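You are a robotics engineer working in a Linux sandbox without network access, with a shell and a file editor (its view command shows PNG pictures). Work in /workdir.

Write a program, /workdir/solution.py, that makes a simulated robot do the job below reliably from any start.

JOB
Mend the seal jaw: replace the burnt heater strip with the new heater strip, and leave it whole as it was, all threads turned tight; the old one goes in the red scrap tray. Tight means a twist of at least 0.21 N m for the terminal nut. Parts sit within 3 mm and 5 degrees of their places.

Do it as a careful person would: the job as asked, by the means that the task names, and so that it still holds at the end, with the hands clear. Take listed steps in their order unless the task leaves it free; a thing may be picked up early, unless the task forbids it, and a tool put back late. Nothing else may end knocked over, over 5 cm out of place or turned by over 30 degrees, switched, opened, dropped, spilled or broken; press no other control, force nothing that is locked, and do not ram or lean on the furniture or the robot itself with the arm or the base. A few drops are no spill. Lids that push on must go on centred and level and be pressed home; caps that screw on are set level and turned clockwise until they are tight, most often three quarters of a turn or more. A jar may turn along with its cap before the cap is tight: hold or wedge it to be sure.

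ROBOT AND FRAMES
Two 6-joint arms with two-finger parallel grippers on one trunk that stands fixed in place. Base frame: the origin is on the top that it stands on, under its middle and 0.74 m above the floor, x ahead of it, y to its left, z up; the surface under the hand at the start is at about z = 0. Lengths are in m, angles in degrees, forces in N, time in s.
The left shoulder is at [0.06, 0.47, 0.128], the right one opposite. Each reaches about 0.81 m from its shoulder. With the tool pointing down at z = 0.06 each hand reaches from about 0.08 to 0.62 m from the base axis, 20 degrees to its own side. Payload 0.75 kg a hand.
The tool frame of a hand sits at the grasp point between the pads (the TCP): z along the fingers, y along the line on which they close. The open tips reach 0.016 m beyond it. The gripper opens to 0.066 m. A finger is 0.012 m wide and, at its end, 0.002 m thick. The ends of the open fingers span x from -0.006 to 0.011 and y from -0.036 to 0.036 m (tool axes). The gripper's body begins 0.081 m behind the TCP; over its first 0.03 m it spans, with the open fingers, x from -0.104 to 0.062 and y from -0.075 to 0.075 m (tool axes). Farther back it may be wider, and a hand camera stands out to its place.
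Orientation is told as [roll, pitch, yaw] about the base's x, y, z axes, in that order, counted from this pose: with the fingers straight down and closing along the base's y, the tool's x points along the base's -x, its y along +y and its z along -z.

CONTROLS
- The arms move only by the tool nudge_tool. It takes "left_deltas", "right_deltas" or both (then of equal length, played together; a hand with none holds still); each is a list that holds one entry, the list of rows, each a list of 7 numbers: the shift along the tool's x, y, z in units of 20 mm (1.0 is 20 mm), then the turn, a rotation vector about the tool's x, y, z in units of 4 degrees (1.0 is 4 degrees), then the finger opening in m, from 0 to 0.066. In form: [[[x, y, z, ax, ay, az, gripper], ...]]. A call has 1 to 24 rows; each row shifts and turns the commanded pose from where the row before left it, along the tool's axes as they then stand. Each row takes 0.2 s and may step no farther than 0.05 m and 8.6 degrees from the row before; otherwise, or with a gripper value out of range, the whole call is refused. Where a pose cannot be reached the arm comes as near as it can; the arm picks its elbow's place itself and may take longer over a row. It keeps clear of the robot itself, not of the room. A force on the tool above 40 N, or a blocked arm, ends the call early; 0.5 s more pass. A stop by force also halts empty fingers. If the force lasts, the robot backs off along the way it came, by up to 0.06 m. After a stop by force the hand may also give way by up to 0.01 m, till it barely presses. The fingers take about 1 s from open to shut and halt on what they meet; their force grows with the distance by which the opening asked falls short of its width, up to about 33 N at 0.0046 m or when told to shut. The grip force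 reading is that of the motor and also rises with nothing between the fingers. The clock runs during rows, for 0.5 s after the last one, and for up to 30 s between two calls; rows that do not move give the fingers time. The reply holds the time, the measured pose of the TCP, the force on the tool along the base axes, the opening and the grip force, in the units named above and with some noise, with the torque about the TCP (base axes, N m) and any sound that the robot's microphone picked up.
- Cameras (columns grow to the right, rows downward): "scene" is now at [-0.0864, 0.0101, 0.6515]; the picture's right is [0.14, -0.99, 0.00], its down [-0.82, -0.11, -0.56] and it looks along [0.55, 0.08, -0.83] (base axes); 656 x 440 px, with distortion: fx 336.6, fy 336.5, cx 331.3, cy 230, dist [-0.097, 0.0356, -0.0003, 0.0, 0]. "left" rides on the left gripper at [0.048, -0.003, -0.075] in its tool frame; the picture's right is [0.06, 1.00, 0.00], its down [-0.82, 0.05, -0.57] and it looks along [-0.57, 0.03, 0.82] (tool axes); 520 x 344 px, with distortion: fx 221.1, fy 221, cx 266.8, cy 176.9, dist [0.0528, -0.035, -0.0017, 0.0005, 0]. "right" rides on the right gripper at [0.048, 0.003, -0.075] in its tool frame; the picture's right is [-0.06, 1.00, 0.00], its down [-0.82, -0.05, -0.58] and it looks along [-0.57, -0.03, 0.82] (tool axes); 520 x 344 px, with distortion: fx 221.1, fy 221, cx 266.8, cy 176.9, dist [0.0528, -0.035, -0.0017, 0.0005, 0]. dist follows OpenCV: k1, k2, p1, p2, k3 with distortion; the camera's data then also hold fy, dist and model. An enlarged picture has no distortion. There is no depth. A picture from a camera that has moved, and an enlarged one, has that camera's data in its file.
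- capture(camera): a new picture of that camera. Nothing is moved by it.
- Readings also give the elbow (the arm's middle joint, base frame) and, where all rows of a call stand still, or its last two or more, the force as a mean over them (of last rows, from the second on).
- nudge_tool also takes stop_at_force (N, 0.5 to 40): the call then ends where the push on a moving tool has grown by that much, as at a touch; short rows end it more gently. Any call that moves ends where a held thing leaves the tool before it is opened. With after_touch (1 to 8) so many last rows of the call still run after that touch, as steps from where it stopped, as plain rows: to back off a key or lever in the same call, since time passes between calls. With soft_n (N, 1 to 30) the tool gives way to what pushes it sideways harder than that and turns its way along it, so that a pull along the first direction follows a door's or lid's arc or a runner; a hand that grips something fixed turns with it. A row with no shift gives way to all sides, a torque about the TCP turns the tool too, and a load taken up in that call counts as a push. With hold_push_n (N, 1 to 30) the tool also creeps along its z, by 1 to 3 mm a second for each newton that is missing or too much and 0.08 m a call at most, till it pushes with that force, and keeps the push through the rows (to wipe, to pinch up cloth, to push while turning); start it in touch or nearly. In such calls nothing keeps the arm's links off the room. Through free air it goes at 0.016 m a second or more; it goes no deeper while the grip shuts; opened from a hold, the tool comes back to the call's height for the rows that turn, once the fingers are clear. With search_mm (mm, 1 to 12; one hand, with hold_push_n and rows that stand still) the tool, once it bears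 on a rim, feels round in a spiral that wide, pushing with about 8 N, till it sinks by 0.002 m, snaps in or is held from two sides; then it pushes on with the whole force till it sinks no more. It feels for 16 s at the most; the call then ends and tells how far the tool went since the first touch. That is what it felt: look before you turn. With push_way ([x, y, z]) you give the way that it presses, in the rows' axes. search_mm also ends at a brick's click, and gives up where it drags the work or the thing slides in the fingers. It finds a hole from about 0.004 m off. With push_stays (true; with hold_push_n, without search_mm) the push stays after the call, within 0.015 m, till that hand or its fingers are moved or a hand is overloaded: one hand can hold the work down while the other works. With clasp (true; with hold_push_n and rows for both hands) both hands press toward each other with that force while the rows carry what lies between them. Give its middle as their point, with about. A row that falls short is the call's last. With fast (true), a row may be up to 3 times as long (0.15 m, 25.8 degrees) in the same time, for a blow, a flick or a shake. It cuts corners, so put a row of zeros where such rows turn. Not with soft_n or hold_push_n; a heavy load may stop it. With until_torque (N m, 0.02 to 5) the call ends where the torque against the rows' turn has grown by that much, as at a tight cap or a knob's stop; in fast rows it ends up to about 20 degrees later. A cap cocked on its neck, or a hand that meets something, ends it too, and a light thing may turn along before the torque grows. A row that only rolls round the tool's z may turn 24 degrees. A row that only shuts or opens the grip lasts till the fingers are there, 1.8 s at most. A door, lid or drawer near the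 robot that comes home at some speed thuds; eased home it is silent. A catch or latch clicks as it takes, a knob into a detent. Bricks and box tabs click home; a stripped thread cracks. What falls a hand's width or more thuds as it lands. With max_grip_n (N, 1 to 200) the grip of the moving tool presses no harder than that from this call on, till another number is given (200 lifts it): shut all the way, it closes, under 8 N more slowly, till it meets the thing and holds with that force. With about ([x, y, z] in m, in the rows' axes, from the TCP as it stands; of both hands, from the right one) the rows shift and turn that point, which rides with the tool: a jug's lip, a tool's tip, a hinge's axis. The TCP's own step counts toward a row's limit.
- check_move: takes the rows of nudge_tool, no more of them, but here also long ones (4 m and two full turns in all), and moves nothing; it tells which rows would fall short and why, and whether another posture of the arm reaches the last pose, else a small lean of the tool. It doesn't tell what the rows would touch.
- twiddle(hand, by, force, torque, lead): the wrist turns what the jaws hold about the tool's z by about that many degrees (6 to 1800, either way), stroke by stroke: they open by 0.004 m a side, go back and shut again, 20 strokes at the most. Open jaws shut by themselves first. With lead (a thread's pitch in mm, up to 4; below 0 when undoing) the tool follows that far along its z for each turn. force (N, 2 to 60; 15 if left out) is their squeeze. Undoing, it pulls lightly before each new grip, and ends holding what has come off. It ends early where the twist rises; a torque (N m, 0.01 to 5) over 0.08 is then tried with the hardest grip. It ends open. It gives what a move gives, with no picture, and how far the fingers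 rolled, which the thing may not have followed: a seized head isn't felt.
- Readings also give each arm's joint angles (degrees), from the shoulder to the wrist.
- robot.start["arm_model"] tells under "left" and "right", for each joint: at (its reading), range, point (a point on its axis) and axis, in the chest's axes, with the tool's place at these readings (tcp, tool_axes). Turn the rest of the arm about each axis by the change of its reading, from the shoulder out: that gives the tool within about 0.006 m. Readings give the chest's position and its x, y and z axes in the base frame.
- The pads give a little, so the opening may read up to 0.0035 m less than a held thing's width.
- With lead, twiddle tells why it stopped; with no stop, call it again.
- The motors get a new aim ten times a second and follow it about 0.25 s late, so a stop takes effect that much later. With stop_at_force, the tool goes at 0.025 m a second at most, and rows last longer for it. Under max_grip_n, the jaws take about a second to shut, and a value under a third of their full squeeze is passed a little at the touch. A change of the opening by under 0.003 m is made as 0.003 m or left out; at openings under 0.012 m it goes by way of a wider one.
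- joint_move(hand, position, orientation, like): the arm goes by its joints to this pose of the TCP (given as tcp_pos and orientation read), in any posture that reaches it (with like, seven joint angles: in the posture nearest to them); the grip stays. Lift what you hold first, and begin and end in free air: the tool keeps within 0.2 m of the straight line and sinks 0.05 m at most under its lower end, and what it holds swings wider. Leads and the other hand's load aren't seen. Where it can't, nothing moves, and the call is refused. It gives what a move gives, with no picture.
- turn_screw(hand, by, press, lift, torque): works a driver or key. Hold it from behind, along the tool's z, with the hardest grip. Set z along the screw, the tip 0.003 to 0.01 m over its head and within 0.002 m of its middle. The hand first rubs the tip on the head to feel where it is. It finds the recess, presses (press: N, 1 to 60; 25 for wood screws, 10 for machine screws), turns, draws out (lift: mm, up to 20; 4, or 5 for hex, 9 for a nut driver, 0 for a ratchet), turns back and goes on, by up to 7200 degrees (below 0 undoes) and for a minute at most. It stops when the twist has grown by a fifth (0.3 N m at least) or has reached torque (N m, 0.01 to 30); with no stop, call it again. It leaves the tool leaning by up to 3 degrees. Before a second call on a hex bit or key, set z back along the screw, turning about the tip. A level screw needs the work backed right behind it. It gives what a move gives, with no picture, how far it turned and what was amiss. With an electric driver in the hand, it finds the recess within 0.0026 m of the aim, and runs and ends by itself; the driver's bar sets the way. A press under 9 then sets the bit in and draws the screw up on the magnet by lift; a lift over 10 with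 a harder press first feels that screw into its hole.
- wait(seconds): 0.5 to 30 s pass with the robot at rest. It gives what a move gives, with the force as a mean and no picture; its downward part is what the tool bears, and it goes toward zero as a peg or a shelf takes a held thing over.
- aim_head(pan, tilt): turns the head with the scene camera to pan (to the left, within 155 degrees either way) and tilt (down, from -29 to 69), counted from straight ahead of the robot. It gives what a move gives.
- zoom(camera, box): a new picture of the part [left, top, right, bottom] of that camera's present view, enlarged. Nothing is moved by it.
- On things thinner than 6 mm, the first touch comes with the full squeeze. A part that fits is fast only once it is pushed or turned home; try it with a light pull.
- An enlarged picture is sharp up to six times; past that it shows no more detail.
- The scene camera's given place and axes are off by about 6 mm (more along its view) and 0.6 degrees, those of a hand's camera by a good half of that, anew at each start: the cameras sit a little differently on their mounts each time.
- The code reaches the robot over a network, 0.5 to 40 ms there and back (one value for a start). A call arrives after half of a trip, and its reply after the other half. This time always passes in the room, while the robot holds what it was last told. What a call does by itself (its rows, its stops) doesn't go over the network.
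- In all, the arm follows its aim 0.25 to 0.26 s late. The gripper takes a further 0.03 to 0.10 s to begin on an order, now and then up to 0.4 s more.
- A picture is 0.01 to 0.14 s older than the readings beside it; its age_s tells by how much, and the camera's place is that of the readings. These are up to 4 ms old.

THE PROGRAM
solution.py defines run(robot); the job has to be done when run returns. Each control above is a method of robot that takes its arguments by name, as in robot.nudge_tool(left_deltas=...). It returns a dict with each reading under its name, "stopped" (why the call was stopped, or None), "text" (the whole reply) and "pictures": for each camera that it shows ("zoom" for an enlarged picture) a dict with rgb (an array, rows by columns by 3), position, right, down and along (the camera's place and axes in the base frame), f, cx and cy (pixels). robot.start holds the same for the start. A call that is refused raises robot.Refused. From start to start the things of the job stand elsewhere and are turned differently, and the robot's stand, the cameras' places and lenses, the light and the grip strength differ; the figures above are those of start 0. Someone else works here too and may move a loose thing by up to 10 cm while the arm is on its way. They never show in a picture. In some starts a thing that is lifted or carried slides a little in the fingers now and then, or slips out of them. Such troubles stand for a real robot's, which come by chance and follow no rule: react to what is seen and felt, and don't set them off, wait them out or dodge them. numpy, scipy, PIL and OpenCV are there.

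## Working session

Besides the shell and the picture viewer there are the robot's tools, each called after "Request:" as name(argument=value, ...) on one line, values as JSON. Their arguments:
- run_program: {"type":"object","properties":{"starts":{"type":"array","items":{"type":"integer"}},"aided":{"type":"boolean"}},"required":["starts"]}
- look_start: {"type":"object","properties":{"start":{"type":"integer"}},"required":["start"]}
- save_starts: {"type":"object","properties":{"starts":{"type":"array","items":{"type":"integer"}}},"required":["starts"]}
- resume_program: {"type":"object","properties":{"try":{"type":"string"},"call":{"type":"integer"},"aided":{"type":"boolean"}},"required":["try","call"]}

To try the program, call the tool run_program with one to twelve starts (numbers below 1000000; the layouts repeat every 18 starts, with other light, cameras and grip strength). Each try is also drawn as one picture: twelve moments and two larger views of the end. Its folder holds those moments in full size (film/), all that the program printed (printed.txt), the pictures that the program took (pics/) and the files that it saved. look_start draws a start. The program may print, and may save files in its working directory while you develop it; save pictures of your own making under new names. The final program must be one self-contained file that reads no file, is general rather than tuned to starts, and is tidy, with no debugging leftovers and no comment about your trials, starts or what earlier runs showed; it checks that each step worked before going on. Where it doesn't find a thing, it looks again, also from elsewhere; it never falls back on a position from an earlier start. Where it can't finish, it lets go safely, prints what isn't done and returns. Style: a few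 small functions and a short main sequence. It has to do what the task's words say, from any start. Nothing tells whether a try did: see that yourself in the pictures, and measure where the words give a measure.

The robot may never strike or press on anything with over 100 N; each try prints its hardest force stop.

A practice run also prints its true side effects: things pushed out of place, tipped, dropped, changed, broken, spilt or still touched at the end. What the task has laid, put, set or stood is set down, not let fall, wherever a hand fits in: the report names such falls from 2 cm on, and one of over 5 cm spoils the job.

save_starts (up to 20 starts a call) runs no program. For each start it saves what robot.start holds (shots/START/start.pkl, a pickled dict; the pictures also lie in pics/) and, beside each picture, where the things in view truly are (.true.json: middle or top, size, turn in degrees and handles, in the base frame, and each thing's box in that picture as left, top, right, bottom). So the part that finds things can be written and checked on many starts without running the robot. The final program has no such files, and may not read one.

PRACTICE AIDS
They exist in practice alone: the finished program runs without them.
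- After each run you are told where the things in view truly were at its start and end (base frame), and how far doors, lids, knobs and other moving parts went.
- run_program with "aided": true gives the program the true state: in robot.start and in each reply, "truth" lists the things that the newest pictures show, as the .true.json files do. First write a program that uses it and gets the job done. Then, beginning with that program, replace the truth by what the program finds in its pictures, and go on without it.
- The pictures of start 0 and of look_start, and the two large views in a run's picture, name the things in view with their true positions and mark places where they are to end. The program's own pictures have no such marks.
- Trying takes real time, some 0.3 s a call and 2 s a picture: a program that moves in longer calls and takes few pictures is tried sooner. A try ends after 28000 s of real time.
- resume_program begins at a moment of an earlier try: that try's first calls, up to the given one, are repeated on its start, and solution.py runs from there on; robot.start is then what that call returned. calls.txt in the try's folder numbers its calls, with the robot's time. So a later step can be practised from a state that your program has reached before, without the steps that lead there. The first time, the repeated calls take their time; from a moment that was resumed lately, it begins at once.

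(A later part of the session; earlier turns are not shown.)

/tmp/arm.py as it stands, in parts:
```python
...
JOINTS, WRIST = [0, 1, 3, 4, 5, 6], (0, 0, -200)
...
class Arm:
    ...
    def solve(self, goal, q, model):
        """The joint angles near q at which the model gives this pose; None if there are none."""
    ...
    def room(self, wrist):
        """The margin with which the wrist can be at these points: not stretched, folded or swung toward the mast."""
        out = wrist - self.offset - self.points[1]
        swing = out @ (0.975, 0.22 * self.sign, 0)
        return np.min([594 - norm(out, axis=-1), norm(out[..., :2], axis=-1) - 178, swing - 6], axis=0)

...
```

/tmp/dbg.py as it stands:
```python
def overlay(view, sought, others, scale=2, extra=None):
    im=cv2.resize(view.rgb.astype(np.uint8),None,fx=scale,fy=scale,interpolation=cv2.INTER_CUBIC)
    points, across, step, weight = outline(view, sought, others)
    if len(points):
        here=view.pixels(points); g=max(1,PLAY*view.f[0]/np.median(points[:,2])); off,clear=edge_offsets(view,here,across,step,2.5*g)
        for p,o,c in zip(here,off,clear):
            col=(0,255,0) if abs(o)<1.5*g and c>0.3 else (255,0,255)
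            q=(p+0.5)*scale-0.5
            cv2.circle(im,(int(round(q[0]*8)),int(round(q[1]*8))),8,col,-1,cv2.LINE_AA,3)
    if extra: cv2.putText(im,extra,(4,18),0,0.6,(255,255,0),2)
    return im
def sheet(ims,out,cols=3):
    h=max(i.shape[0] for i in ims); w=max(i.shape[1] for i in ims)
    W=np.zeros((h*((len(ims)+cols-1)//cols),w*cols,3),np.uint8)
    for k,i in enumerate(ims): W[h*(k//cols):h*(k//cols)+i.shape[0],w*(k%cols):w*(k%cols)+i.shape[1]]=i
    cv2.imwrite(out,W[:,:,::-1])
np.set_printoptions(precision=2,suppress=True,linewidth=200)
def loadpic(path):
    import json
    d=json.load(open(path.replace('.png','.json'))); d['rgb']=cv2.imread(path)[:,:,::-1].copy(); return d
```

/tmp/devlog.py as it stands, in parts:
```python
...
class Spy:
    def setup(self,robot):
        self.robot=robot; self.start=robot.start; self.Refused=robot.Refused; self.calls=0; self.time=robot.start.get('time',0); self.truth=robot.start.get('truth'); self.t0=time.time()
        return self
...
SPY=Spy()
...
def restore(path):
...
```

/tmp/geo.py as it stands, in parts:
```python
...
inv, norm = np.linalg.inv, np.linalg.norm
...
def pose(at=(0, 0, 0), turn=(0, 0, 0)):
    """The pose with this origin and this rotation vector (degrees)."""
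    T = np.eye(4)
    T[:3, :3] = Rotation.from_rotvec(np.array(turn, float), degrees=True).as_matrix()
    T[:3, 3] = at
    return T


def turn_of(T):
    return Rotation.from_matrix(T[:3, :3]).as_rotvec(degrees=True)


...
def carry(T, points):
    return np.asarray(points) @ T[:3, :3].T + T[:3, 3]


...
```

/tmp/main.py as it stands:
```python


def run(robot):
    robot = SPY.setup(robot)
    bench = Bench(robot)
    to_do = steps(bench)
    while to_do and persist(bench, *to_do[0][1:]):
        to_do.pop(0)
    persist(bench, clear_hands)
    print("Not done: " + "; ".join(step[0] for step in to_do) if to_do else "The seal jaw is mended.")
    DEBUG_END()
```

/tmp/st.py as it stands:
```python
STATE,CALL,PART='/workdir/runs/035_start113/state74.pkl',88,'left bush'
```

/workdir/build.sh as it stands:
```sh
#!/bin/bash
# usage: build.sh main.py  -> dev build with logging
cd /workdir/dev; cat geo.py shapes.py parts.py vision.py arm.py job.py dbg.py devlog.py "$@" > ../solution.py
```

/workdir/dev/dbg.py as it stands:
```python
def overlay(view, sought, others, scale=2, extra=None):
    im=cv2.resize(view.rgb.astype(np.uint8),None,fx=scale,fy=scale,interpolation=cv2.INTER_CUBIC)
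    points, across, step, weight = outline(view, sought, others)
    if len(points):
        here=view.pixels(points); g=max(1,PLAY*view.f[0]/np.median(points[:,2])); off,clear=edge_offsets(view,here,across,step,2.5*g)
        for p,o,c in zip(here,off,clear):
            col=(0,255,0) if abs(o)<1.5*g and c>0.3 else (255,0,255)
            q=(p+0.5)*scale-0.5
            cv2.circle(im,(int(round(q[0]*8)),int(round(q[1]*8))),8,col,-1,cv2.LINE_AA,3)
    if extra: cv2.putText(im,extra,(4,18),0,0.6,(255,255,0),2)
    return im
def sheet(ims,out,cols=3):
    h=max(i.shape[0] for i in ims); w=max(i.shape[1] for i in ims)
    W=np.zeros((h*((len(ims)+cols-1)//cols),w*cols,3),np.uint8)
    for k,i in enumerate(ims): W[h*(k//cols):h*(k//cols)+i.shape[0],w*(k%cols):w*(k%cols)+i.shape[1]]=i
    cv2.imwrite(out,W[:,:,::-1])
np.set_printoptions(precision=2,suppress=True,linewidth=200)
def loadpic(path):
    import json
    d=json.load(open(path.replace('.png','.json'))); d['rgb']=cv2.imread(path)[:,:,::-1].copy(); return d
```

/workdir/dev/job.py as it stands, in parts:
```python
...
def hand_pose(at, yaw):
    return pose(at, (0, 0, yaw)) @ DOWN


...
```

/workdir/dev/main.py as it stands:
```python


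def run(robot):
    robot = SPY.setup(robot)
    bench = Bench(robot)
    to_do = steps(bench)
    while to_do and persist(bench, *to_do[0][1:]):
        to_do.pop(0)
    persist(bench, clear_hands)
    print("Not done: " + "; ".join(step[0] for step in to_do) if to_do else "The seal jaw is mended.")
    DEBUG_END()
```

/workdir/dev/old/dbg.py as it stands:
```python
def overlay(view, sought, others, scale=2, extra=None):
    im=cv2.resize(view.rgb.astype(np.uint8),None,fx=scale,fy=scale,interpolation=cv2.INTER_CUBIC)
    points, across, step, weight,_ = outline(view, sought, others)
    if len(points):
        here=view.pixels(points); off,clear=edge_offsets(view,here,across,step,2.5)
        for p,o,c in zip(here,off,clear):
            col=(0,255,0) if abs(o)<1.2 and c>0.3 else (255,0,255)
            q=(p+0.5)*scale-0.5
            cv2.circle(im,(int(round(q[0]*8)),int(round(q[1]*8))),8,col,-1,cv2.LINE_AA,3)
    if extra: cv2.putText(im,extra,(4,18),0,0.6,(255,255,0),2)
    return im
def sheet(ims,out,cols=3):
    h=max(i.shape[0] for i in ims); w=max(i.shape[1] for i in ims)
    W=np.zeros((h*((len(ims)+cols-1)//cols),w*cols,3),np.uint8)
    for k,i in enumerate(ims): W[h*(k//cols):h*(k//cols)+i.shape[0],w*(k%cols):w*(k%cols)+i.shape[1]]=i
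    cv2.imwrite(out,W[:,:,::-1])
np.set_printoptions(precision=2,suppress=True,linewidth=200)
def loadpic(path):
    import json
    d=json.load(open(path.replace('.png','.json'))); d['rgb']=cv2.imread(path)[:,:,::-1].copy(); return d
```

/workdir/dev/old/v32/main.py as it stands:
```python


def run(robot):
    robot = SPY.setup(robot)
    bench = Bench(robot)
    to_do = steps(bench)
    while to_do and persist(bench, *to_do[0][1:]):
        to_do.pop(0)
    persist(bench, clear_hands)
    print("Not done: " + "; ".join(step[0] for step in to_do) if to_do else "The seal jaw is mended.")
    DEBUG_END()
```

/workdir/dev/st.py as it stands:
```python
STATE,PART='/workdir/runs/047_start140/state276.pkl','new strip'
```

View /workdir/runs/050_start140/leaf.png

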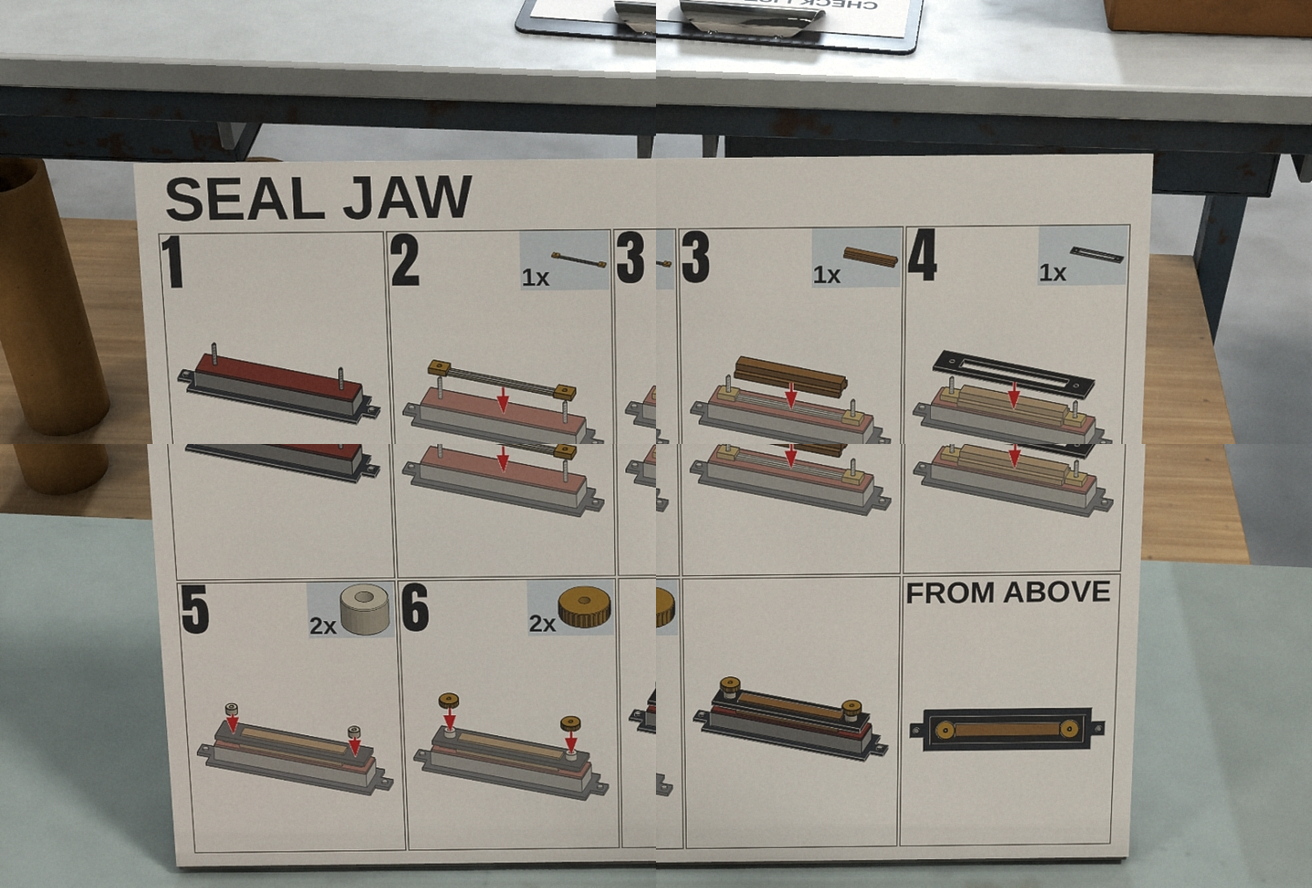

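View /workdir/runs/050_start140/ends.png

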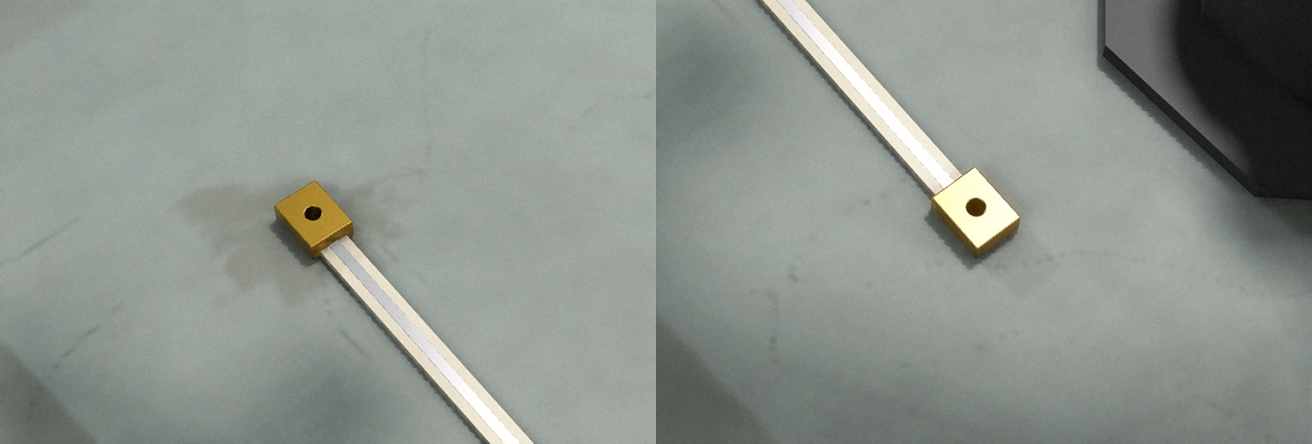

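```bash
cd /workdir; mkdir -p dev/old/v33; cp dev/{head,geo,shapes,parts,vision,arm,job,main}.py dev/old/v33/; ./build.sh main.py inject.py
```

```text
(no output)
```

Request:
run_program(starts=[144,145,146,147,158,160], aided=true)

```text
start 144: the program ran to its end; ended at 51 s after 41 calls; force stops 0; side effects: none; picture: runs/051_start144/film.png
truly, at the start (base frame, m): new heater strip middle [0.148, -0.249, 0.005], turned -117.0 degrees; seal cover middle [0.15, 0.05, 0.047], turned -90.0 degrees; clamp frame middle [0.15, 0.05, 0.05], turned -90.0 degrees; terminal nut middle [0.15, 0.15, 0.073], turned -90.0 degrees; terminal nut middle [0.15, -0.05, 0.073], turned -90.0 degrees; red scrap tray top [0.26, 0.33, 0.004], turned -90.0 degrees; leaflet middle [0.446, -0.069, 0.133], turned -83.0 degrees; red scrap tray middle [0.26, 0.33, 0.015], turned -90.0 degrees
truly, at the end (base frame, m): new heater strip middle [0.148, -0.249, 0.005], turned -117.0 degrees; seal cover middle [0.15, 0.05, 0.047], turned -90.0 degrees; clamp frame middle [0.15, 0.05, 0.05], turned -90.0 degrees; terminal nut middle [0.15, 0.15, 0.073], turned -90.0 degrees; terminal nut middle [0.15, -0.05, 0.073], turned -90.0 degrees; red scrap tray top [0.26, 0.33, 0.004], turned -90.0 degrees; red scrap tray middle [0.26, 0.33, 0.015], turned -90.0 degrees; leaflet middle [0.446, -0.069, 0.133], turned -83.0 degrees
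Mishap: the new strip or its goal is out of reach.
Mishap: the new strip or its goal is out of reach.
Mishap: the new strip or its goal is out of reach.
Mishap: the new strip or its goal is out of reach.
Mishap: the new strip or its goal is out of reach.
Mishap: the new strip or its goal is out of reach.
Mishap: the new strip or its goal is out of reach.
Not done: bring the new strip within reach; take off the left nut; take off the left bush; take off the right nut; take off the right bush; take off the frame; take off the cover; put the burnt strip in the scrap tray; put on the new strip; put on the cover; put on the frame; put on the right bush; put on the left bush; put on the right nut; put on the left nut; check that the burnt strip is still in the tray
cost {'joint_move': (2, 2, 2), 'nudge_tool': (4, 12, 9), 'capture': (10, 14, 0), 'zoom': (17, 41, 0), 'aim_head': (8, 14, 39)} real 144

start 145: the program ran to its end; ended at 1036 s after 637 calls; force stops 0; side effects: none; picture: runs/051_start145/film.png
truly, at the start (base frame, m): new heater strip middle [0.222, -0.28, 0.005], turned 163.0 degrees; seal cover middle [0.2, -0.1, 0.047], turned -90.0 degrees; clamp frame middle [0.2, -0.1, 0.05], turned -90.0 degrees; terminal nut middle [0.2, 0.0, 0.073], turned -90.0 degrees; terminal nut middle [0.2, -0.2, 0.073], turned -90.0 degrees; red scrap tray top [0.31, 0.18, 0.004], turned -90.0 degrees; leaflet middle [0.532, -0.115, 0.133], turned -86.0 degrees; red scrap tray middle [0.31, 0.18, 0.015], turned -90.0 degrees
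truly, at the end (base frame, m): seal cover middle [0.2, -0.1, 0.047], turned -90.0 degrees; clamp frame middle [0.199, -0.099, 0.05], turned -90.0 degrees; ceramic bush middle [0.341, 0.114, 0.01], turned -83.0 degrees; ceramic bush middle [0.2, -0.201, 0.06], turned -160.0 degrees; terminal nut middle [0.203, 0.207, 0.008], turned 16.0 degrees; terminal nut middle [0.318, -0.369, 0.008], turned 40.0 degrees; burnt heater strip middle [0.309, 0.187, 0.009], turned -90.0 degrees; red scrap tray top [0.31, 0.18, 0.004], turned -90.0 degrees; red scrap tray middle [0.31, 0.18, 0.015], turned -90.0 degrees; leaflet middle [0.534, -0.124, 0.133], turned -87.0 degrees
Mishap: the left nut is not in the fingers.
Mishap: the right bush is not in the fingers.
Mishap: the frame is not in the fingers.
Mishap: the cover is not in the fingers.
Mishap: the left bush is not where it was.
Mishap: the left bush is not in the fingers.
Mishap: the left bush lay on its side.
Mishap: the left bush is lost.
Mishap: the left bush lay on its side.
Mishap: the left bush is lost.
Mishap: the left bush is lost.
Not done: put on the left bush; put on the right nut; put on the left nut; check that the burnt strip is still in the tray
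cost {'joint_move': (2, 2, 2), 'nudge_tool': (262, 1014, 820), 'capture': (107, 127, 0), 'zoom': (247, 504, 0), 'aim_head': (19, 38, 214)} real 2146

start 146: the program ran to its end; ended at 728 s after 527 calls; force stops 0; side effects: none; picture: runs/051_start146/film.png
truly, at the start (base frame, m): new heater strip middle [0.164, -0.077, 0.005], turned -39.0 degrees; seal cover middle [0.3, 0.05, 0.047], turned -90.0 degrees; clamp frame middle [0.3, 0.05, 0.05], turned -90.0 degrees; ceramic bush middle [0.3, 0.15, 0.06], turned -90.0 degrees; terminal nut middle [0.3, 0.15, 0.073], turned -90.0 degrees; terminal nut middle [0.3, -0.05, 0.073], turned -90.0 degrees; red scrap tray top [0.41, 0.33, 0.004], turned -90.0 degrees; red scrap tray middle [0.41, 0.33, 0.015], turned -90.0 degrees; leaflet middle [0.636, -0.008, 0.133], turned -98.0 degrees
truly, at the end (base frame, m): new heater strip middle [0.3, 0.049, 0.041], turned -90.0 degrees; seal cover middle [0.3, 0.05, 0.047], turned -90.0 degrees; clamp frame middle [0.3, 0.05, 0.05], turned -90.0 degrees; ceramic bush middle [0.301, 0.15, 0.06], turned -10.0 degrees; ceramic bush middle [0.3, -0.05, 0.06], turned -90.0 degrees; terminal nut middle [0.298, 0.389, 0.008], turned -107.0 degrees; terminal nut middle [0.31, -0.148, 0.008], turned -35.0 degrees; burnt heater strip middle [0.41, 0.337, 0.009], turned -90.0 degrees; red scrap tray top [0.41, 0.33, 0.004], turned -90.0 degrees; red scrap tray middle [0.41, 0.33, 0.015], turned -90.0 degrees
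Mishap: the left bush is not in the fingers.
Mishap: the right nut is not in the fingers.
Mishap: the frame is not in the fingers.
Mishap: the left bush lay on its side.
Mishap: the right nut is not where it was.
Mishap: the right nut is not where it was.
Mishap: the right nut is not where it was.
Mishap: the right nut is not where it was.
Mishap: the right nut is not where it was.
Mishap: the right nut is not where it was.
Mishap: the right nut is not where it was.
Not done: put on the right nut; put on the left nut; check that the burnt strip is still in the tray
cost {'joint_move': (2, 2, 2), 'nudge_tool': (250, 1058, 703), 'capture': (94, 111, 0), 'zoom': (169, 203, 0), 'aim_head': (12, 16, 23)} real 1551

start 147: the program ran to its end; ended at 912 s after 593 calls; force stops 0; side effects: none; picture: runs/051_start147/film.png
truly, at the start (base frame, m): new heater strip middle [0.213, -0.291, 0.005], turned 44.0 degrees; seal cover middle [0.2, -0.1, 0.047], turned -90.0 degrees; clamp frame middle [0.2, -0.1, 0.05], turned -90.0 degrees; ceramic bush middle [0.2, 0.0, 0.06], turned -90.0 degrees; ceramic bush middle [0.2, -0.2, 0.06], turned -90.0 degrees; terminal nut middle [0.2, 0.0, 0.073], turned -90.0 degrees; terminal nut middle [0.2, -0.2, 0.073], turned -90.0 degrees; red scrap tray top [0.31, 0.18, 0.004], turned -90.0 degrees; red scrap tray middle [0.31, 0.18, 0.015], turned -90.0 degrees; leaflet middle [0.522, -0.058, 0.133], turned -87.0 degrees
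truly, at the end (base frame, m): new heater strip middle [0.202, -0.099, 0.075], turned 90.0 degrees; seal cover middle [0.32, -0.359, 0.011], turned -90.0 degrees; clamp frame middle [0.352, -0.125, 0.004], turned -90.0 degrees; ceramic bush middle [0.352, -0.025, 0.014], turned -90.0 degrees; ceramic bush middle [0.294, -0.163, 0.006], turned -90.0 degrees; terminal nut middle [0.426, 0.22, 0.008], turned -105.0 degrees; terminal nut middle [0.385, -0.3, 0.008], turned 40.0 degrees; burnt heater strip middle [0.31, 0.188, 0.009], turned -90.0 degrees; red scrap tray top [0.31, 0.18, 0.004], turned -90.0 degrees; red scrap tray middle [0.31, 0.18, 0.015], turned -90.0 degrees; leaflet middle [0.522, -0.058, 0.133], turned -87.0 degrees
Mishap: the left bush is not in the fingers.
Mishap: the new strip is not in the fingers.
Mishap: the new strip is not in the fingers.
Mishap: the new strip is not in the fingers.
Mishap: the new strip is lost.
Mishap: the new strip is lost.
Mishap: the new strip is lost.
Mishap: the new strip is lost.
Not done: put on the new strip; put on the cover; put on the frame; put on the right bush; put on the left bush; put on the right nut; put on the left nut; check that the burnt strip is still in the tray
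cost {'joint_move': (5, 9, 4), 'nudge_tool': (234, 1007, 715), 'capture': (84, 98, 0), 'zoom': (253, 483, 0), 'aim_head': (17, 29, 192)} real 2026

start 158: the program ran to its end; ended at 744 s after 582 calls; force stops 0; side effects: none; picture: runs/051_start158/film.png
truly, at the start (base frame, m): new heater strip middle [0.183, -0.285, 0.005], turned -3.0 degrees; seal cover middle [0.2, 0.0, 0.047], turned -90.0 degrees; clamp frame middle [0.2, 0.0, 0.05], turned -90.0 degrees; terminal nut middle [0.2, 0.1, 0.073], turned -90.0 degrees; terminal nut middle [0.2, -0.1, 0.073], turned -90.0 degrees; red scrap tray top [0.31, 0.28, 0.004], turned -90.0 degrees; leaflet middle [0.541, 0.066, 0.133], turned -85.0 degrees; red scrap tray middle [0.31, 0.28, 0.015], turned -90.0 degrees
truly, at the end (base frame, m): seal cover middle [0.2, 0.0, 0.047], turned -90.0 degrees; clamp frame middle [0.201, 0.0, 0.05], turned -90.0 degrees; ceramic bush middle [0.292, 0.081, 0.006], turned -93.0 degrees; ceramic bush middle [0.11, -0.188, 0.009], turned 59.0 degrees; terminal nut middle [0.201, 0.239, 0.008], turned -106.0 degrees; terminal nut middle [0.232, -0.218, 0.008], turned 38.0 degrees; burnt heater strip middle [0.311, 0.284, 0.009], turned -90.0 degrees; red scrap tray top [0.31, 0.28, 0.004], turned -90.0 degrees; red scrap tray middle [0.31, 0.28, 0.015], turned -90.0 degrees; leaflet middle [0.541, 0.066, 0.133], turned -85.0 degrees
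Mishap: the left bush is not in the fingers.
Mishap: the frame is not in the fingers.
Mishap: the cover is not in the fingers.
Mishap: the frame is not in the fingers.
Mishap: the right bush is not in the fingers.
Mishap: the right arm was stopped on its way.
Mishap: the right arm was stopped on its way.
Mishap: the right arm was stopped on its way.
Mishap: the right arm was stopped on its way.
Mishap: the right arm was stopped on its way.
Mishap: the right arm was stopped on its way.
Not done: put on the right bush; put on the left bush; put on the right nut; put on the left nut; check that the burnt strip is still in the tray
cost {'joint_move': (8, 7, 6), 'nudge_tool': (268, 977, 695), 'capture': (96, 105, 0), 'zoom': (196, 251, 0), 'aim_head': (14, 21, 43)} real 1559

start 160: the program ran to its end; ended at 744 s after 465 calls; force stops 0; side effects: none; picture: runs/051_start160/film.png
truly, at the start (base frame, m): new heater strip middle [0.301, -0.313, 0.005], turned -173.0 degrees; seal cover middle [0.25, -0.1, 0.047], turned -90.0 degrees; clamp frame middle [0.25, -0.1, 0.05], turned -90.0 degrees; ceramic bush middle [0.25, -0.2, 0.06], turned -90.0 degrees; terminal nut middle [0.25, 0.0, 0.073], turned -90.0 degrees; terminal nut middle [0.25, -0.2, 0.073], turned -90.0 degrees; red scrap tray top [0.36, 0.18, 0.004], turned -90.0 degrees; red scrap tray middle [0.36, 0.18, 0.015], turned -90.0 degrees; leaflet middle [0.582, -0.15, 0.133], turned -87.0 degrees
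truly, at the end (base frame, m): new heater strip middle [0.301, -0.313, 0.005], turned -173.0 degrees; seal cover middle [0.25, -0.099, 0.047], turned -90.0 degrees; clamp frame middle [0.349, -0.126, 0.004], turned -89.0 degrees; ceramic bush middle [0.246, 0.194, 0.006], turned -90.0 degrees; ceramic bush middle [0.318, -0.371, 0.006], turned -90.0 degrees; terminal nut middle [0.248, 0.141, 0.008], turned -104.0 degrees; terminal nut middle [-0.035, -0.083, 0.008], turned 119.0 degrees; burnt heater strip middle [0.25, -0.1, 0.041], turned -90.0 degrees; red scrap tray top [0.36, 0.18, 0.004], turned -90.0 degrees; red scrap tray middle [0.36, 0.18, 0.015], turned -90.0 degrees; leaflet middle [0.582, -0.15, 0.133], turned -87.0 degrees
Mishap: the left nut is not in the fingers.
Mishap: the right nut is not in the fingers.
Mishap: the cover is not in the fingers.
Mishap: the burnt strip is not where it was.
Mishap: the burnt strip is not where it was.
Mishap: the burnt strip is not where it was.
Mishap: the burnt strip is not where it was.
Mishap: the burnt strip is not where it was.
Mishap: the burnt strip is not where it was.
Mishap: the burnt strip is not where it was.
Not done: put the burnt strip in the scrap tray; put on the new strip; put on the cover; put on the frame; put on the right bush; put on the left bush; put on the right nut; put on the left nut; check that the burnt strip is still in the tray
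cost {'joint_move': (2, 2, 2), 'nudge_tool': (148, 594, 486), 'capture': (63, 75, 0), 'zoom': (227, 583, 0), 'aim_head': (25, 59, 256)} real 1708
```

```bash
cd /workdir; head -20 runs/051_start144/notes.txt | cut -c1-200; for s in 145 146 147 158 160; do echo "--- $s"; grep -E "^(TROUBLE|DROP|SLIP|!!|spot|found|hand over|raked|toppled)" runs/051_start$s/notes.txt | sed 's/np.float64//g; s/array//g' | cut -c1-250 | awk '!/torque grew/' | head -32; done
```

```text
calibrate left [-3.16  6.2  -0.48 -0.04 -0.03  0.06] 1.0
calibrate right [ 3.56 -1.07 -2.01 -0.09  0.03 -0.17] 0.9855624949524677
== 10 t=11.4 prepare  []
  [13] t=12.9 BASE+BURNT+COVER+FRAME+B share 0.91 x [-2.03 -1.01 -0.39  0.06 -0.15  0.75] sd [0.26 0.19 0.77 0.2  0.18 0.09]
jaw -0.46013499047607925 [143.73  50.99   0.  ] 0.750742513678098
  [16] t=23.1 TRAY share 0.91 x [-5.   -4.47  3.48  0.28 -0.17  0.74] sd [0.57 0.5  1.03 0.25 0.35 0.15]
spot scrap tray (array([249.  , 331.53,   3.48]), np.float64(0.7374073517670711), np.float64(1.0000000000000002))
  [17] t=23.1 STRIP share 0.99 x [-0.17 -0.09 -0.3  -0.04  0.16 -1.15] sd [0.73 0.34 1.44 0.46 0.48 0.25]
spot new strip (array([ 146.12, -248.83,   -0.3 ]), np.float64(-26.153997857995773), np.float64(1.0))
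== 17 t=23.1 survey  []
TROUBLE 17 the new strip or its goal is out of reach
  [20] t=38.8 TRAY share 0.91 x [0.33 0.71 2.08 0.52 0.16 0.24] sd [0.58 0.5  1.05 0.26 0.36 0.16]
  [21] t=38.8 STRIP share 0.99 x [ 0.09 -0.04 -0.32 -0.06  0.14 -0.01] sd [0.73 0.34 1.45 0.46 0.48 0.25]
TROUBLE 21 the new strip or its goal is out of reach
  [24] t=41.1 TRAY share 0.91 x [0.32 0.7  2.1  0.52 0.18 0.24] sd [0.58 0.5  1.04 0.26 0.36 0.16]
  [25] t=41.1 STRIP share 1.00 x [ 0.09 -0.04 -0.33 -0.06  0.14 -0.  ] sd [0.73 0.33 1.44 0.46 0.48 0.25]
TROUBLE 25 the new strip or its goal is out of reach
  [28] t=43.5 TRAY share 0.91 x [0.31 0.72 2.09 0.51 0.17 0.22] sd [0.58 0.5  1.05 0.26 0.36 0.16]
  [29] t=43.5 STRIP share 1.00 x [ 0.04  0.01 -0.21 -0.07  0.15 -0.01] sd [0.73 0.34 1.45 0.46 0.48 0.25]
TROUBLE 29 the new strip or its goal is out of reach
--- 145
spot scrap tray (([307.28, 178.66,   2.85]), (-0.001942626275673814), (1.0))
spot new strip (([ 217.62, -281.4 ,    0.47]), (73.01860342771494), (1.0))
DROP 65 left nut at [205.  25.  96.] now [('terminal nut', [0.203, 0.207, 0.008], 16.0, 180), ('terminal nut', [0.2, -0.2, 0.073], -90.0, 0)]
TROUBLE 66 the left nut is not in the fingers
spot left nut (([198.6 , 204.77,  -0.33]), (-0.12732315377620582), (1.0))
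DROP 157 right bush at [ 207. -225.   90.] now [('ceramic bush', [0.417, 0.172, 0.006], -90.0, 0), ('ceramic bush', [0.257, -0.234, 0.006], -136.0, 0)]
TROUBLE 158 the right bush is not in the fingers
spot right bush (([ 254.43, -236.27,   -1.39]), (-0.04059978042885612), (1.0))
DROP 200 frame at [ 315. -127.   45.] now [('clamp frame', [0.318, -0.126, 0.004], -90.0, 0)]
TROUBLE 201 the frame is not in the fingers
spot frame (([ 314.85, -127.92,   -0.34]), (-0.21275685787420354), (1.0))
DROP 347 cover at [ 379. -356.   76.] now [('seal cover', [0.389, -0.354, 0.011], -86.0, 0)]
TROUBLE 348 the cover is not in the fingers
spot cover (([ 385.15, -356.5 ,    0.34]), (3.3651839514948847), (0.9999999999999999))
hand over right bush right [ 0.  0. 18.] [  0.  -0. 105.] 4.346168187901227
TROUBLE 471 the left bush is not where it was
spot left bush (([446.06, 112.72,  -0.76]), (0.046446050707245515), (1.0))
DROP 494 left bush at [359. 111.  87.] now [('ceramic bush', [0.341, 0.114, 0.01], -83.0, 180), ('ceramic bush', [0.2, -0.201, 0.06], -160.0, 0)]
TROUBLE 495 the left bush is not in the fingers
spot left bush (([362.58,  54.8 ,   9.06]), (-65.20816417268934), (2.2204460492503128e-16))
TROUBLE 514 the left bush lay on its side
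spot left bush None
spot left bush None
spot left bush None
TROUBLE 546 the left bush is lost
spot left bush None
spot left bush (([365.51,  39.77,   8.92]), (91.5659504750917), (2.220446049250313e-16))
TROUBLE 572 the left bush lay on its side
spot left bush None
spot left bush None
spot left bush None
TROUBLE 604 the left bush is lost
--- 146
spot scrap tray (([416.56, 335.97,   4.91]), (0.46838375584638287), (0.9999999999999999))
spot new strip (([172.07, -71.82,  -0.16]), (51.51069390752174), (1.0))
DROP 80 left bush at [310. 210.  89.] now [('ceramic bush', [0.306, 0.255, 0.009], -13.0, 90), ('ceramic bush', [0.3, -0.05, 0.06], -90.0, 0)]
TROUBLE 81 the left bush is not in the fingers
spot left bush (([312.28, 255.37,   8.54]), (80.3939100159228), (2.220446049250313e-16))
DROP 133 right nut at [311. -73.  94.] now [('terminal nut', [0.298, 0.389, 0.008], -107.0, 0), ('terminal nut', [0.31, -0.148, 0.008], -35.0, 180)]
TROUBLE 134 the right nut is not in the fingers
spot left bush (([312.3 , 255.38,   8.53]), (80.47936779482325), (2.220446049250313e-16))
spot right nut (([ 315.68, -141.57,   -0.67]), (-0.07566007436074514), (1.0))
DROP 201 frame at [231. 135.  89.] now [('clamp frame', [0.223, 0.132, 0.004], -103.0, 0)]
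TROUBLE 202 the frame is not in the fingers
spot frame (([230.26, 137.31,   0.62]), (-12.463838262644412), (1.0))
spot left bush (([312.26, 255.36,   8.57]), (80.40234822871828), (2.220446049250313e-16))
toppled [('ceramic bush', [0.302, 0.241, 0.006], -10.0, 180), ('ceramic bush', [0.3, -0.05, 0.06], -90.0, 0)]
TROUBLE 429 the left bush lay on its side
spot left bush (([310.86, 246.78,  -0.38]), (0.17218934343688483), (0.9999999999999999))
TROUBLE 466 the right nut is not where it was
spot right nut (([ 315.72, -141.59,   -0.72]), (-0.04885708520267578), (1.0))
TROUBLE 476 the right nut is not where it was
spot right nut (([ 315.66, -141.56,   -0.64]), (-0.0337025872230207), (1.0))
TROUBLE 486 the right nut is not where it was
spot right nut (([ 315.69, -141.58,   -0.69]), (-0.04126808317108013), (1.0))
TROUBLE 496 the right nut is not where it was
spot right nut (([ 315.65, -141.57,   -0.63]), (-0.03613732201870717), (1.0))
TROUBLE 506 the right nut is not where it was
spot right nut (([ 315.76, -141.6 ,   -0.77]), (-0.07214495098686036), (0.9999999999999999))
TROUBLE 516 the right nut is not where it was
spot right nut (([ 315.73, -141.59,   -0.74]), (-0.05249428351353319), (1.0))
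TROUBLE 526 the right nut is not where it was
--- 147
spot scrap tray (([310.87, 189.75,   2.43]), (-0.4563426444689645), (1.0))
spot new strip (([ 209.8 , -282.71,   -1.99]), (-46.354755622348975), (1.0))
DROP 80 left bush at [198.   8.  66.] now [('ceramic bush', [0.2, 0.0, 0.06], -90.0, 0), ('ceramic bush', [0.2, -0.2, 0.06], -90.0, 0)]
TROUBLE 81 the left bush is not in the fingers
spot left bush (([ 135.89, -351.32,    9.53]), (-134.33528261008757), (2.2204460492503126e-16))
DROP 296 new strip at [ 214. -283.   10.] now [('new heater strip', [0.215, -0.291, 0.005], 44.0, 0)]
TROUBLE 297 the new strip is not in the fingers
spot new strip (([ 211.12, -282.59,   -1.26]), (-46.69901132361286), (1.0))
DROP 327 new strip at [ 212. -239.   89.] now [('new heater strip', [0.246, -0.259, 0.005], 50.0, 180)]
TROUBLE 328 the new strip is not in the fingers
spot new strip (([ 245.85, -251.84,    0.29]), (-40.979640889453016), (1.0))
spot left bush (([374.08,  56.52,   8.9 ]), (156.02470923545766), (2.220446049250313e-16))
!! 396 ['time: 597.5', "right joints allow a turn about the tool's z of: [190.0, -150.0]", 'the right tool went since the first touch: [-0.0077, 0.0102, -0.0252]', 'stopped in row 1 (right hand): it sank and bears again, or is held from two sides; th
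TROUBLE 437 the new strip is not in the fingers
spot new strip None
spot left bush (([363.49,  61.71,   8.86]), (-26.602190881937585), (2.2204460492503128e-16))
spot new strip None
spot new strip None
TROUBLE 479 the new strip is lost
spot new strip None
spot left bush (([236.19,  12.3 ,   8.96]), (89.07919284733292), (2.220446049250313e-16))
spot new strip None
spot new strip None
TROUBLE 518 the new strip is lost
spot new strip None
spot left bush (([236.48,  24.18,   8.95]), (-91.23858258278244), (2.220446049250313e-16))
spot new strip None
spot new strip None
TROUBLE 556 the new strip is lost
spot new strip None
spot left bush (([360.54,  57.05,   8.98]), (5.4410630024905045), (2.220446049250313e-16))
spot new strip None
--- 158
spot scrap tray (([316.2 , 275.69,   2.21]), (0.35080777353040665), (1.0))
spot new strip (([ 192.41, -289.55,    0.91]), (86.89527480481435), (1.0))
DROP 86 left bush at [300.  79.  16.] now [('ceramic bush', [0.292, 0.081, 0.006], -93.0, 0), ('ceramic bush', [0.2, -0.1, 0.06], -90.0, 0)]
TROUBLE 87 the left bush is not in the fingers
spot left bush (([300.66,  78.1 ,  -0.8 ]), (-0.13612641476002954), (1.0))
DROP 187 frame at [208.  -4.  62.] now [('clamp frame', [0.201, 0.0, 0.05], -90.0, 0)]
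TROUBLE 188 the frame is not in the fingers
spot frame None
spot frame None
spot frame None
found on jaw [ 0.59 -0.41  0.2  -0.13 -0.08 -0.06]
DROP 277 cover at [346.  15.  65.] now [('seal cover', [0.338, 0.015, 0.011], -122.0, 0)]
TROUBLE 278 the cover is not in the fingers
spot cover (([345.5 ,  11.05,   1.46]), (-32.25822904192501), (1.0))
DROP 442 frame at [351. 441.  89.] now [('clamp frame', [0.375, 0.479, 0.004], -14.0, 180)]
TROUBLE 443 the frame is not in the fingers
spot frame (([381.34, 474.94,  -1.3 ]), (75.99192470204287), (1.0))
DROP 513 right bush at [ 207. -106.   78.] now [('ceramic bush', [0.292, 0.081, 0.006], -93.0, 0), ('ceramic bush', [0.11, -0.188, 0.009], 59.0, 90)]
TROUBLE 514 the right bush is not in the fingers
spot right bush (([ 123.05, -195.5 ,    8.66]), (149.73861189773083), (2.220446049250313e-16))
!! 525 ['time: 691.3', "right hand out of reach, approached as far as the arm can: row 9 (row 9: the arm would meet the robot's body; short by 0.008 m and 2.0 degrees)", "right joints allow a turn about the tool's z of: [150.0, -190.0]"]
TROUBLE 526 the right arm was stopped on its way
!! 536 ['time: 701.0', "right hand out of reach, approached as far as the arm can: row 9 (row 9: the arm would meet the robot's body; short by 0.006 m and 1.0 degrees)", "right joints allow a turn about the tool's z of: [150.0, -190.0]"]
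TROUBLE 537 the right arm was stopped on its way
!! 547 ['time: 710.8', "right hand out of reach, approached as far as the arm can: row 10 (row 10: the arm would meet the robot's body; short by 0.026 m and 6.0 degrees)", "right joints allow a turn about the tool's z of: [150.0, -190.0]"]
TROUBLE 548 the right arm was stopped on its way
!! 558 ['time: 720.7', "right hand out of reach, approached as far as the arm can: row 9 (row 9: the arm would meet the robot's body; short by 0.003 m and 1.0 degrees)", "right joints allow a turn about the tool's z of: [150.0, -190.0]"]
TROUBLE 559 the right arm was stopped on its way
!! 569 ['time: 730.5', "right hand out of reach, approached as far as the arm can: row 9 (row 9: the arm would meet the robot's body; short by 0.005 m and 1.0 degrees)", "right joints allow a turn about the tool's z of: [150.0, -190.0]"]
TROUBLE 570 the right arm was stopped on its way
!! 580 ['time: 740.4', "right hand out of reach, approached as far as the arm can: row 9 (row 9: the arm would meet the robot's body; short by 0.004 m and 1.0 degrees)", "right joints allow a turn about the tool's z of: [150.0, -190.0]"]
TROUBLE 581 the right arm was stopped on its way
--- 160
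spot scrap tray (([353.89, 178.35,  -0.63]), (-0.9544543822626865), (1.0000000000000002))
spot new strip (([ 287.75, -314.44,   -1.3 ]), (-83.40838943065184), (1.0))
DROP 64 left nut at [241. 140.  47.] now [('terminal nut', [0.248, 0.141, 0.008], -104.0, 0), ('terminal nut', [0.25, -0.2, 0.073], -90.0, 0)]
TROUBLE 65 the left nut is not in the fingers
spot left nut (([241.39, 141.38,  -0.6 ]), (-0.0649815730476954), (1.0))
DROP 134 right nut at [ 238. -198.   97.] now [('terminal nut', [0.248, 0.141, 0.008], -104.0, 0), ('terminal nut', [-0.038, -0.087, 0.01], 133.0, 33)]
TROUBLE 135 the right nut is not in the fingers
spot right nut (([-45.09, -80.03,   0.86]), (-0.0759608244327188), (1.0))
DROP 219 cover at [ 240. -100.   67.] now [('seal cover', [0.25, -0.099, 0.047], -90.0, 0)]
TROUBLE 220 the cover is not in the fingers
spot cover None
spot cover None
spot cover (([411.66, 245.44,  -0.29]), (-0.9942515710631555), (1.0000000000000002))
TROUBLE 255 the burnt strip is not where it was
spot cover None
spot cover None
spot cover (([411.56, 245.46,  -0.23]), (-1.004277433210818), (0.9999999999999999))
TROUBLE 290 the burnt strip is not where it was
spot cover None
spot cover None
spot cover (([411.73, 245.57,  -0.37]), (-1.0156965952356236), (0.9999999999999999))
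TROUBLE 325 the burnt strip is not where it was
spot cover None
spot cover None
spot cover (([411.69, 243.22,  -0.37]), (-1.0278090469230108), (1.0))
TROUBLE 358 the burnt strip is not where it was
spot cover None
spot cover None
spot cover (([411.59, 245.34,  -0.18]), (-1.0139946267070101), (0.9999999999999999))
TROUBLE 394 the burnt strip is not where it was
spot cover None
spot cover None
```

```bash
cd /workdir; for f in runs/0*/notes.txt; do if ! grep -q "^DROP" $f; then grep -H "^SLIP" $f | sed 's/runs.//; s/.notes.txt//' | cut -c1-260; fi; done; echo; for f in runs/0*/notes.txt; do if grep -q "^DROP" $f; then grep -H "^SLIP" $f | sed 's/runs.//; s/.notes.txt//' | cut -c1-260; fi; done; echo; grep -B1 -E "^spot (cover|left bush) \(" runs/051_start160/notes.txt | head -4 | cut -c1-160; grep -E "COVER share" runs/051_start160/notes.txt | sed -n 1,24p | cut -c1-60 | tr '\n' ';'
```

```text
025_start15:SLIP left nut from [302.96  50.76  71.93] at [303.8   48.94  89.69] now [('terminal nut', [0.3, 0.05, 0.079], 91.0, 0), ('terminal nut', [0.3, -0.15, 0.073], -90.0, 0)]
025_start16:SLIP burnt strip from [ 250.09 -100.73   36.  ] at [ 249.99 -101.78   96.5 ] now [('new heater strip', [0.301, -0.313, 0.005], -173.0, 0), ('burnt heater strip', [0.244, -0.101, 0.062], -86.0, 13)]
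027_start16:SLIP burnt strip from [ 250.09 -100.73   36.  ] at [250.23 -99.6   65.09] now [('new heater strip', [0.301, -0.313, 0.005], -173.0, 0), ('burnt heater strip', [0.249, -0.099, 0.041], -90.0, 0)]
028_start3:SLIP left nut from [205.14   0.73  72.39] at [203.79   0.13  84.1 ] now [('terminal nut', [0.2, 0.0, 0.079], 59.0, 0), ('terminal nut', [0.2, -0.2, 0.073], -90.0, 0)]
030_start23:SLIP new strip from [ 207.67 -284.98    0.  ] at [ 207.66 -282.93   43.52] now [('new heater strip', [0.208, -0.281, 0.005], -167.0, 0), ('burnt heater strip', [0.36, 0.332, 0.009], -89.0, 0)]
030_start27:SLIP frame from [ 292.31 -100.39   81.81] at [ 329.77 -303.15   89.62] now [('clamp frame', [0.394, -0.262, 0.013], -102.0, 176)]
047_start130:SLIP new strip from [238.2  -42.31  85.17] at [239.65 -41.01  76.56] now [('new heater strip', [0.249, -0.05, 0.041], -90.0, 0), ('burnt heater strip', [0.36, 0.228, 0.009], -90.0, 0)]
047_start135:SLIP frame from [ 389.76 -170.52    0.  ] at [ 389.83 -170.73   85.62] now [('clamp frame', [0.405, -0.164, 0.004], -89.0, 0)]
047_start140:SLIP new strip from [ 180.83 -272.37    0.  ] at [ 180.94 -272.58   79.19] now [('new heater strip', [0.183, -0.286, 0.005], 1.0, 0), ('burnt heater strip', [0.312, 0.286, 0.009], -90.0, 0)]
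048_start140:SLIP new strip from [ 180.17 -272.35    0.  ] at [ 181.05 -272.49   79.71] now [('new heater strip', [0.184, -0.285, 0.005], -4.0, 0), ('burnt heater strip', [0.312, 0.286, 0.009], -90.0, 0)]
049_start140:SLIP new strip from [ 179.91 -272.2     0.  ] at [ 179.98 -270.69   49.33] now [('new heater strip', [0.184, -0.282, 0.005], -3.0, 0), ('burnt heater strip', [0.312, 0.286, 0.009], -90.0, 0)]

035_start108:SLIP right nut from [153.07 -47.87  72.  ] at [129.32 -45.43  74.57] now [('terminal nut', [0.13, 0.328, 0.008], -60.0, 0), ('terminal nut', [0.15, -0.05, 0.079], -30.0, 0)]
035_start111:SLIP frame from [204.53 -92.56  77.47] at [205.15 -92.22  88.21] now [('clamp frame', [0.2, -0.1, 0.05], -90.0, 0)]
035_start111:SLIP cover from [204.95 -93.08  36.  ] at [205.31 -92.11  82.79] now [('seal cover', [0.202, -0.1, 0.047], -90.0, 0)]
035_start111:SLIP new strip from [ 218.92 -284.88    0.  ] at [ 219.27 -284.1    77.97] now [('new heater strip', [0.221, -0.299, 0.011], 44.0, 90), ('burnt heater strip', [0.309, 0.183, 0.009], -89.0, 0)]
035_start115:SLIP burnt strip from [401.26 280.23  74.91] at [200.2  250.84  48.5 ] now [('new heater strip', [0.282, -0.257, 0.005], -158.0, 0), ('burnt heater strip', [0.206, 0.251, 0.005], -150.0, 0)]

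  [251] t=393.9 COVER share 0.01 x [ 2.64  0.73 -0.04 -0.02  0.   -0.59] sd [1.3  3.75 2.21 0.49 0.5  0.46]
spot cover (array([411.66, 245.44,  -0.29]), np.float64(-0.9942515710631555), np.float64(1.0000000000000002))
--
  [286] t=449.2 COVER share 0.01 x [ 2.61  0.59 -0.03 -0.02  0.   -0.61] sd [1.3  3.54 2.21 0.49 0.5  0.47]
  [206] t=339.8 BASE+BURNT+COVER share 0.98 x [ 0.07 -0.06 -;  [210] t=341.9 BASE+BURNT+COVER share 0.97 x [ 0.23  0.13  ;  [227] t=359.7 COVER share 0.01 x [-0.42  0.81 -0.02 -0.01 ;  [228] t=359.7 COVER share 0.06 x [-16.33   3.62  -0.01  -0;  [229] t=359.7 COVER share 0.00 x [-0.78 -0.2   0.01  0.   ;  [230] t=359.7 COVER share 0.00 x [-0.74 -0.09 -0.    0.   ;  [231] t=359.7 COVER share 0.00 x [ 8.63 -0.12 -0.02  0.05 ;  [232] t=359.7 COVER share 0.00 x [11.48 -0.03 -0.04 -0.11 ;  [240] t=378.0 COVER share 0.36 x [-4.85 10.51 -0.25 -0.09 ;  [241] t=378.0 COVER share 0.14 x [-5.5  -1.9  -0.1  -0.02 ;  [242] t=378.0 COVER share 0.04 x [-6.45 -0.21  0.05  0.   ;  [243] t=378.0 COVER share 0.16 x [-0.3   4.47 -0.17 -0.03 ;  [244] t=378.0 COVER share 0.07 x [ 6.08 -0.2  -0.01  0.04 ;  [245] t=378.0 COVER share 0.03 x [-0.93  1.31  0.03 -0.01 ;  [248] t=393.9 COVER share 0.69 x [-6.34 -6.56 -0.29 -0.01 ;  [249] t=393.9 COVER share 0.29 x [ 1.88 -8.65 -0.31 -0.09 ;  [250] t=393.9 COVER share 0.20 x [-7.47  1.59 -0.08  0.03 ;  [251] t=393.9 COVER share 0.01 x [ 2.64  0.73 -0.04 -0.02 ;  [261] t=417.0 COVER share 0.00 x [0. 0. 0. 0. 0. 0.] sd [5;  [262] t=417.0 COVER share 0.01 x [-0.59  0.89 -0.01 -0.   ;  [263] t=417.0 COVER share 0.00 x [ 1.29  0.03 -0.01  0.01 ;  [264] t=417.0 COVER share 0.00 x [-0.9   0.45 -0.01 -0.   ;  [265] t=417.0 COVER share 0.00 x [-0.05 -0.1  -0.    0.   ;  [266] t=417.0 COVER share 0.00 x [11.22  0.15 -0.04 -0.05 ;
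```

```bash
cd /workdir; cat > dev/e29.py <<'E'
def run(robot):
    robot=SPY.setup(robot); bench=restore(STATE); T=bench.T
    for arm in bench.arms[:1]:
        for y,z in ((51,52),(51,104),(-49,84)):
          for lean in (0,12,20,28):
            lo,hi=80,200
            for _ in range(6):
                x=(lo+hi)/2
                goal=pose((x,y,z-16),(-lean*arm.sign,0,0))@hand_pose((0,0,16),-90*arm.sign)
                step=inv(arm.sent)@goal
                r=robot.check_move(**{arm.side+'_deltas':[[np.r_[step[:3,3]/20,turn_of(step)/4,0.03].round(6).tolist()]]})
                bad='short' in r['text']
                if bad: lo=x; why=r['text']
                else: hi=x
            goal[0,3]=hi; q=arm.solve(goal,arm.q,arm.chain)
            print(arm.side,y,z,lean,'xmin',round(hi),'room',round(float(arm.room(carry(goal,WRIST))),1),None if q is None else q.round(1))
    print(why[:400])
E
echo "STATE='/workdir/runs/051_start144/state17.pkl'" > dev/st.py; ./build.sh st.py e29.py
```

```text
(no output)
```

Request:
resume_program(try="051_start144", call=17, aided=true)

```text
start 144: the program ran to its end; ended at 39 s after 72 calls; force stops 0; side effects: none; picture: runs/052_start144/film.png
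truly, at the start (base frame, m): new heater strip middle [0.148, -0.249, 0.005], turned -117.0 degrees; seal cover middle [0.15, 0.05, 0.047], turned -90.0 degrees; clamp frame middle [0.15, 0.05, 0.05], turned -90.0 degrees; terminal nut middle [0.15, 0.15, 0.073], turned -90.0 degrees; terminal nut middle [0.15, -0.05, 0.073], turned -90.0 degrees; red scrap tray top [0.26, 0.33, 0.004], turned -90.0 degrees; leaflet middle [0.446, -0.069, 0.133], turned -83.0 degrees; red scrap tray middle [0.26, 0.33, 0.015], turned -90.0 degrees
truly, at the end (base frame, m): new heater strip middle [0.148, -0.249, 0.005], turned -117.0 degrees; seal cover middle [0.15, 0.05, 0.047], turned -90.0 degrees; clamp frame middle [0.15, 0.05, 0.05], turned -90.0 degrees; terminal nut middle [0.15, 0.15, 0.073], turned -90.0 degrees; terminal nut middle [0.15, -0.05, 0.073], turned -90.0 degrees; red scrap tray top [0.26, 0.33, 0.004], turned -90.0 degrees; red scrap tray middle [0.26, 0.33, 0.015], turned -90.0 degrees; leaflet middle [0.446, -0.069, 0.133], turned -83.0 degrees
left 51 52 0 xmin 159 room -2.0 [ 76.7  20.9  95.9  -0.   63.2 -13.3]
left 51 52 12 xmin 148 room -3.1 [ 76.8  13.8 108.1   3.7  46.6 -15.5]
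left 51 52 20 xmin 142 room -2.2 [ 76.7  10.  115.6   7.8  35.3 -19. ]
left 51 52 28 xmin 134 room -3.4 [ 76.8   7.  122.8  15.4  23.7 -25.9]
left 51 104 0 xmin 157 room -3.8 [ 77.   17.   91.1  -0.   71.9 -13.1]
left 51 104 12 xmin 148 room -3.1 [ 76.8   9.3 103.3   3.3  55.8 -14.8]
left 51 104 20 xmin 140 room -4.0 [ 77.    4.8 111.1   6.3  44.8 -16.8]
left 51 104 28 xmin 134 room -3.4 [ 76.8   1.1 118.5  11.1  33.6 -21. ]
left -49 84 0 xmin 181 room -2.0 [ 76.9  39.1  58.4  -0.   82.5 -13.2]
left -49 84 12 xmin 172 room -1.3 [ 76.7  29.2  76.6   3.1  62.6 -14.4]
left -49 84 20 xmin 164 room -2.2 [ 76.8  24.1  86.8   5.9  49.8 -16.2]
left -49 84 28 xmin 159 room -1.7 [ 76.7  20.1  95.7  10.2  37.3 -20. ]
left hand would fall short: row 1 (row 1: the arm would meet the robot's body; short by 0.005 m and 1.0 degrees; no clear posture reaches the last pose from here; it does with the tool turned by [0.0, 13.0, -7.0] degrees about the base axes)
```

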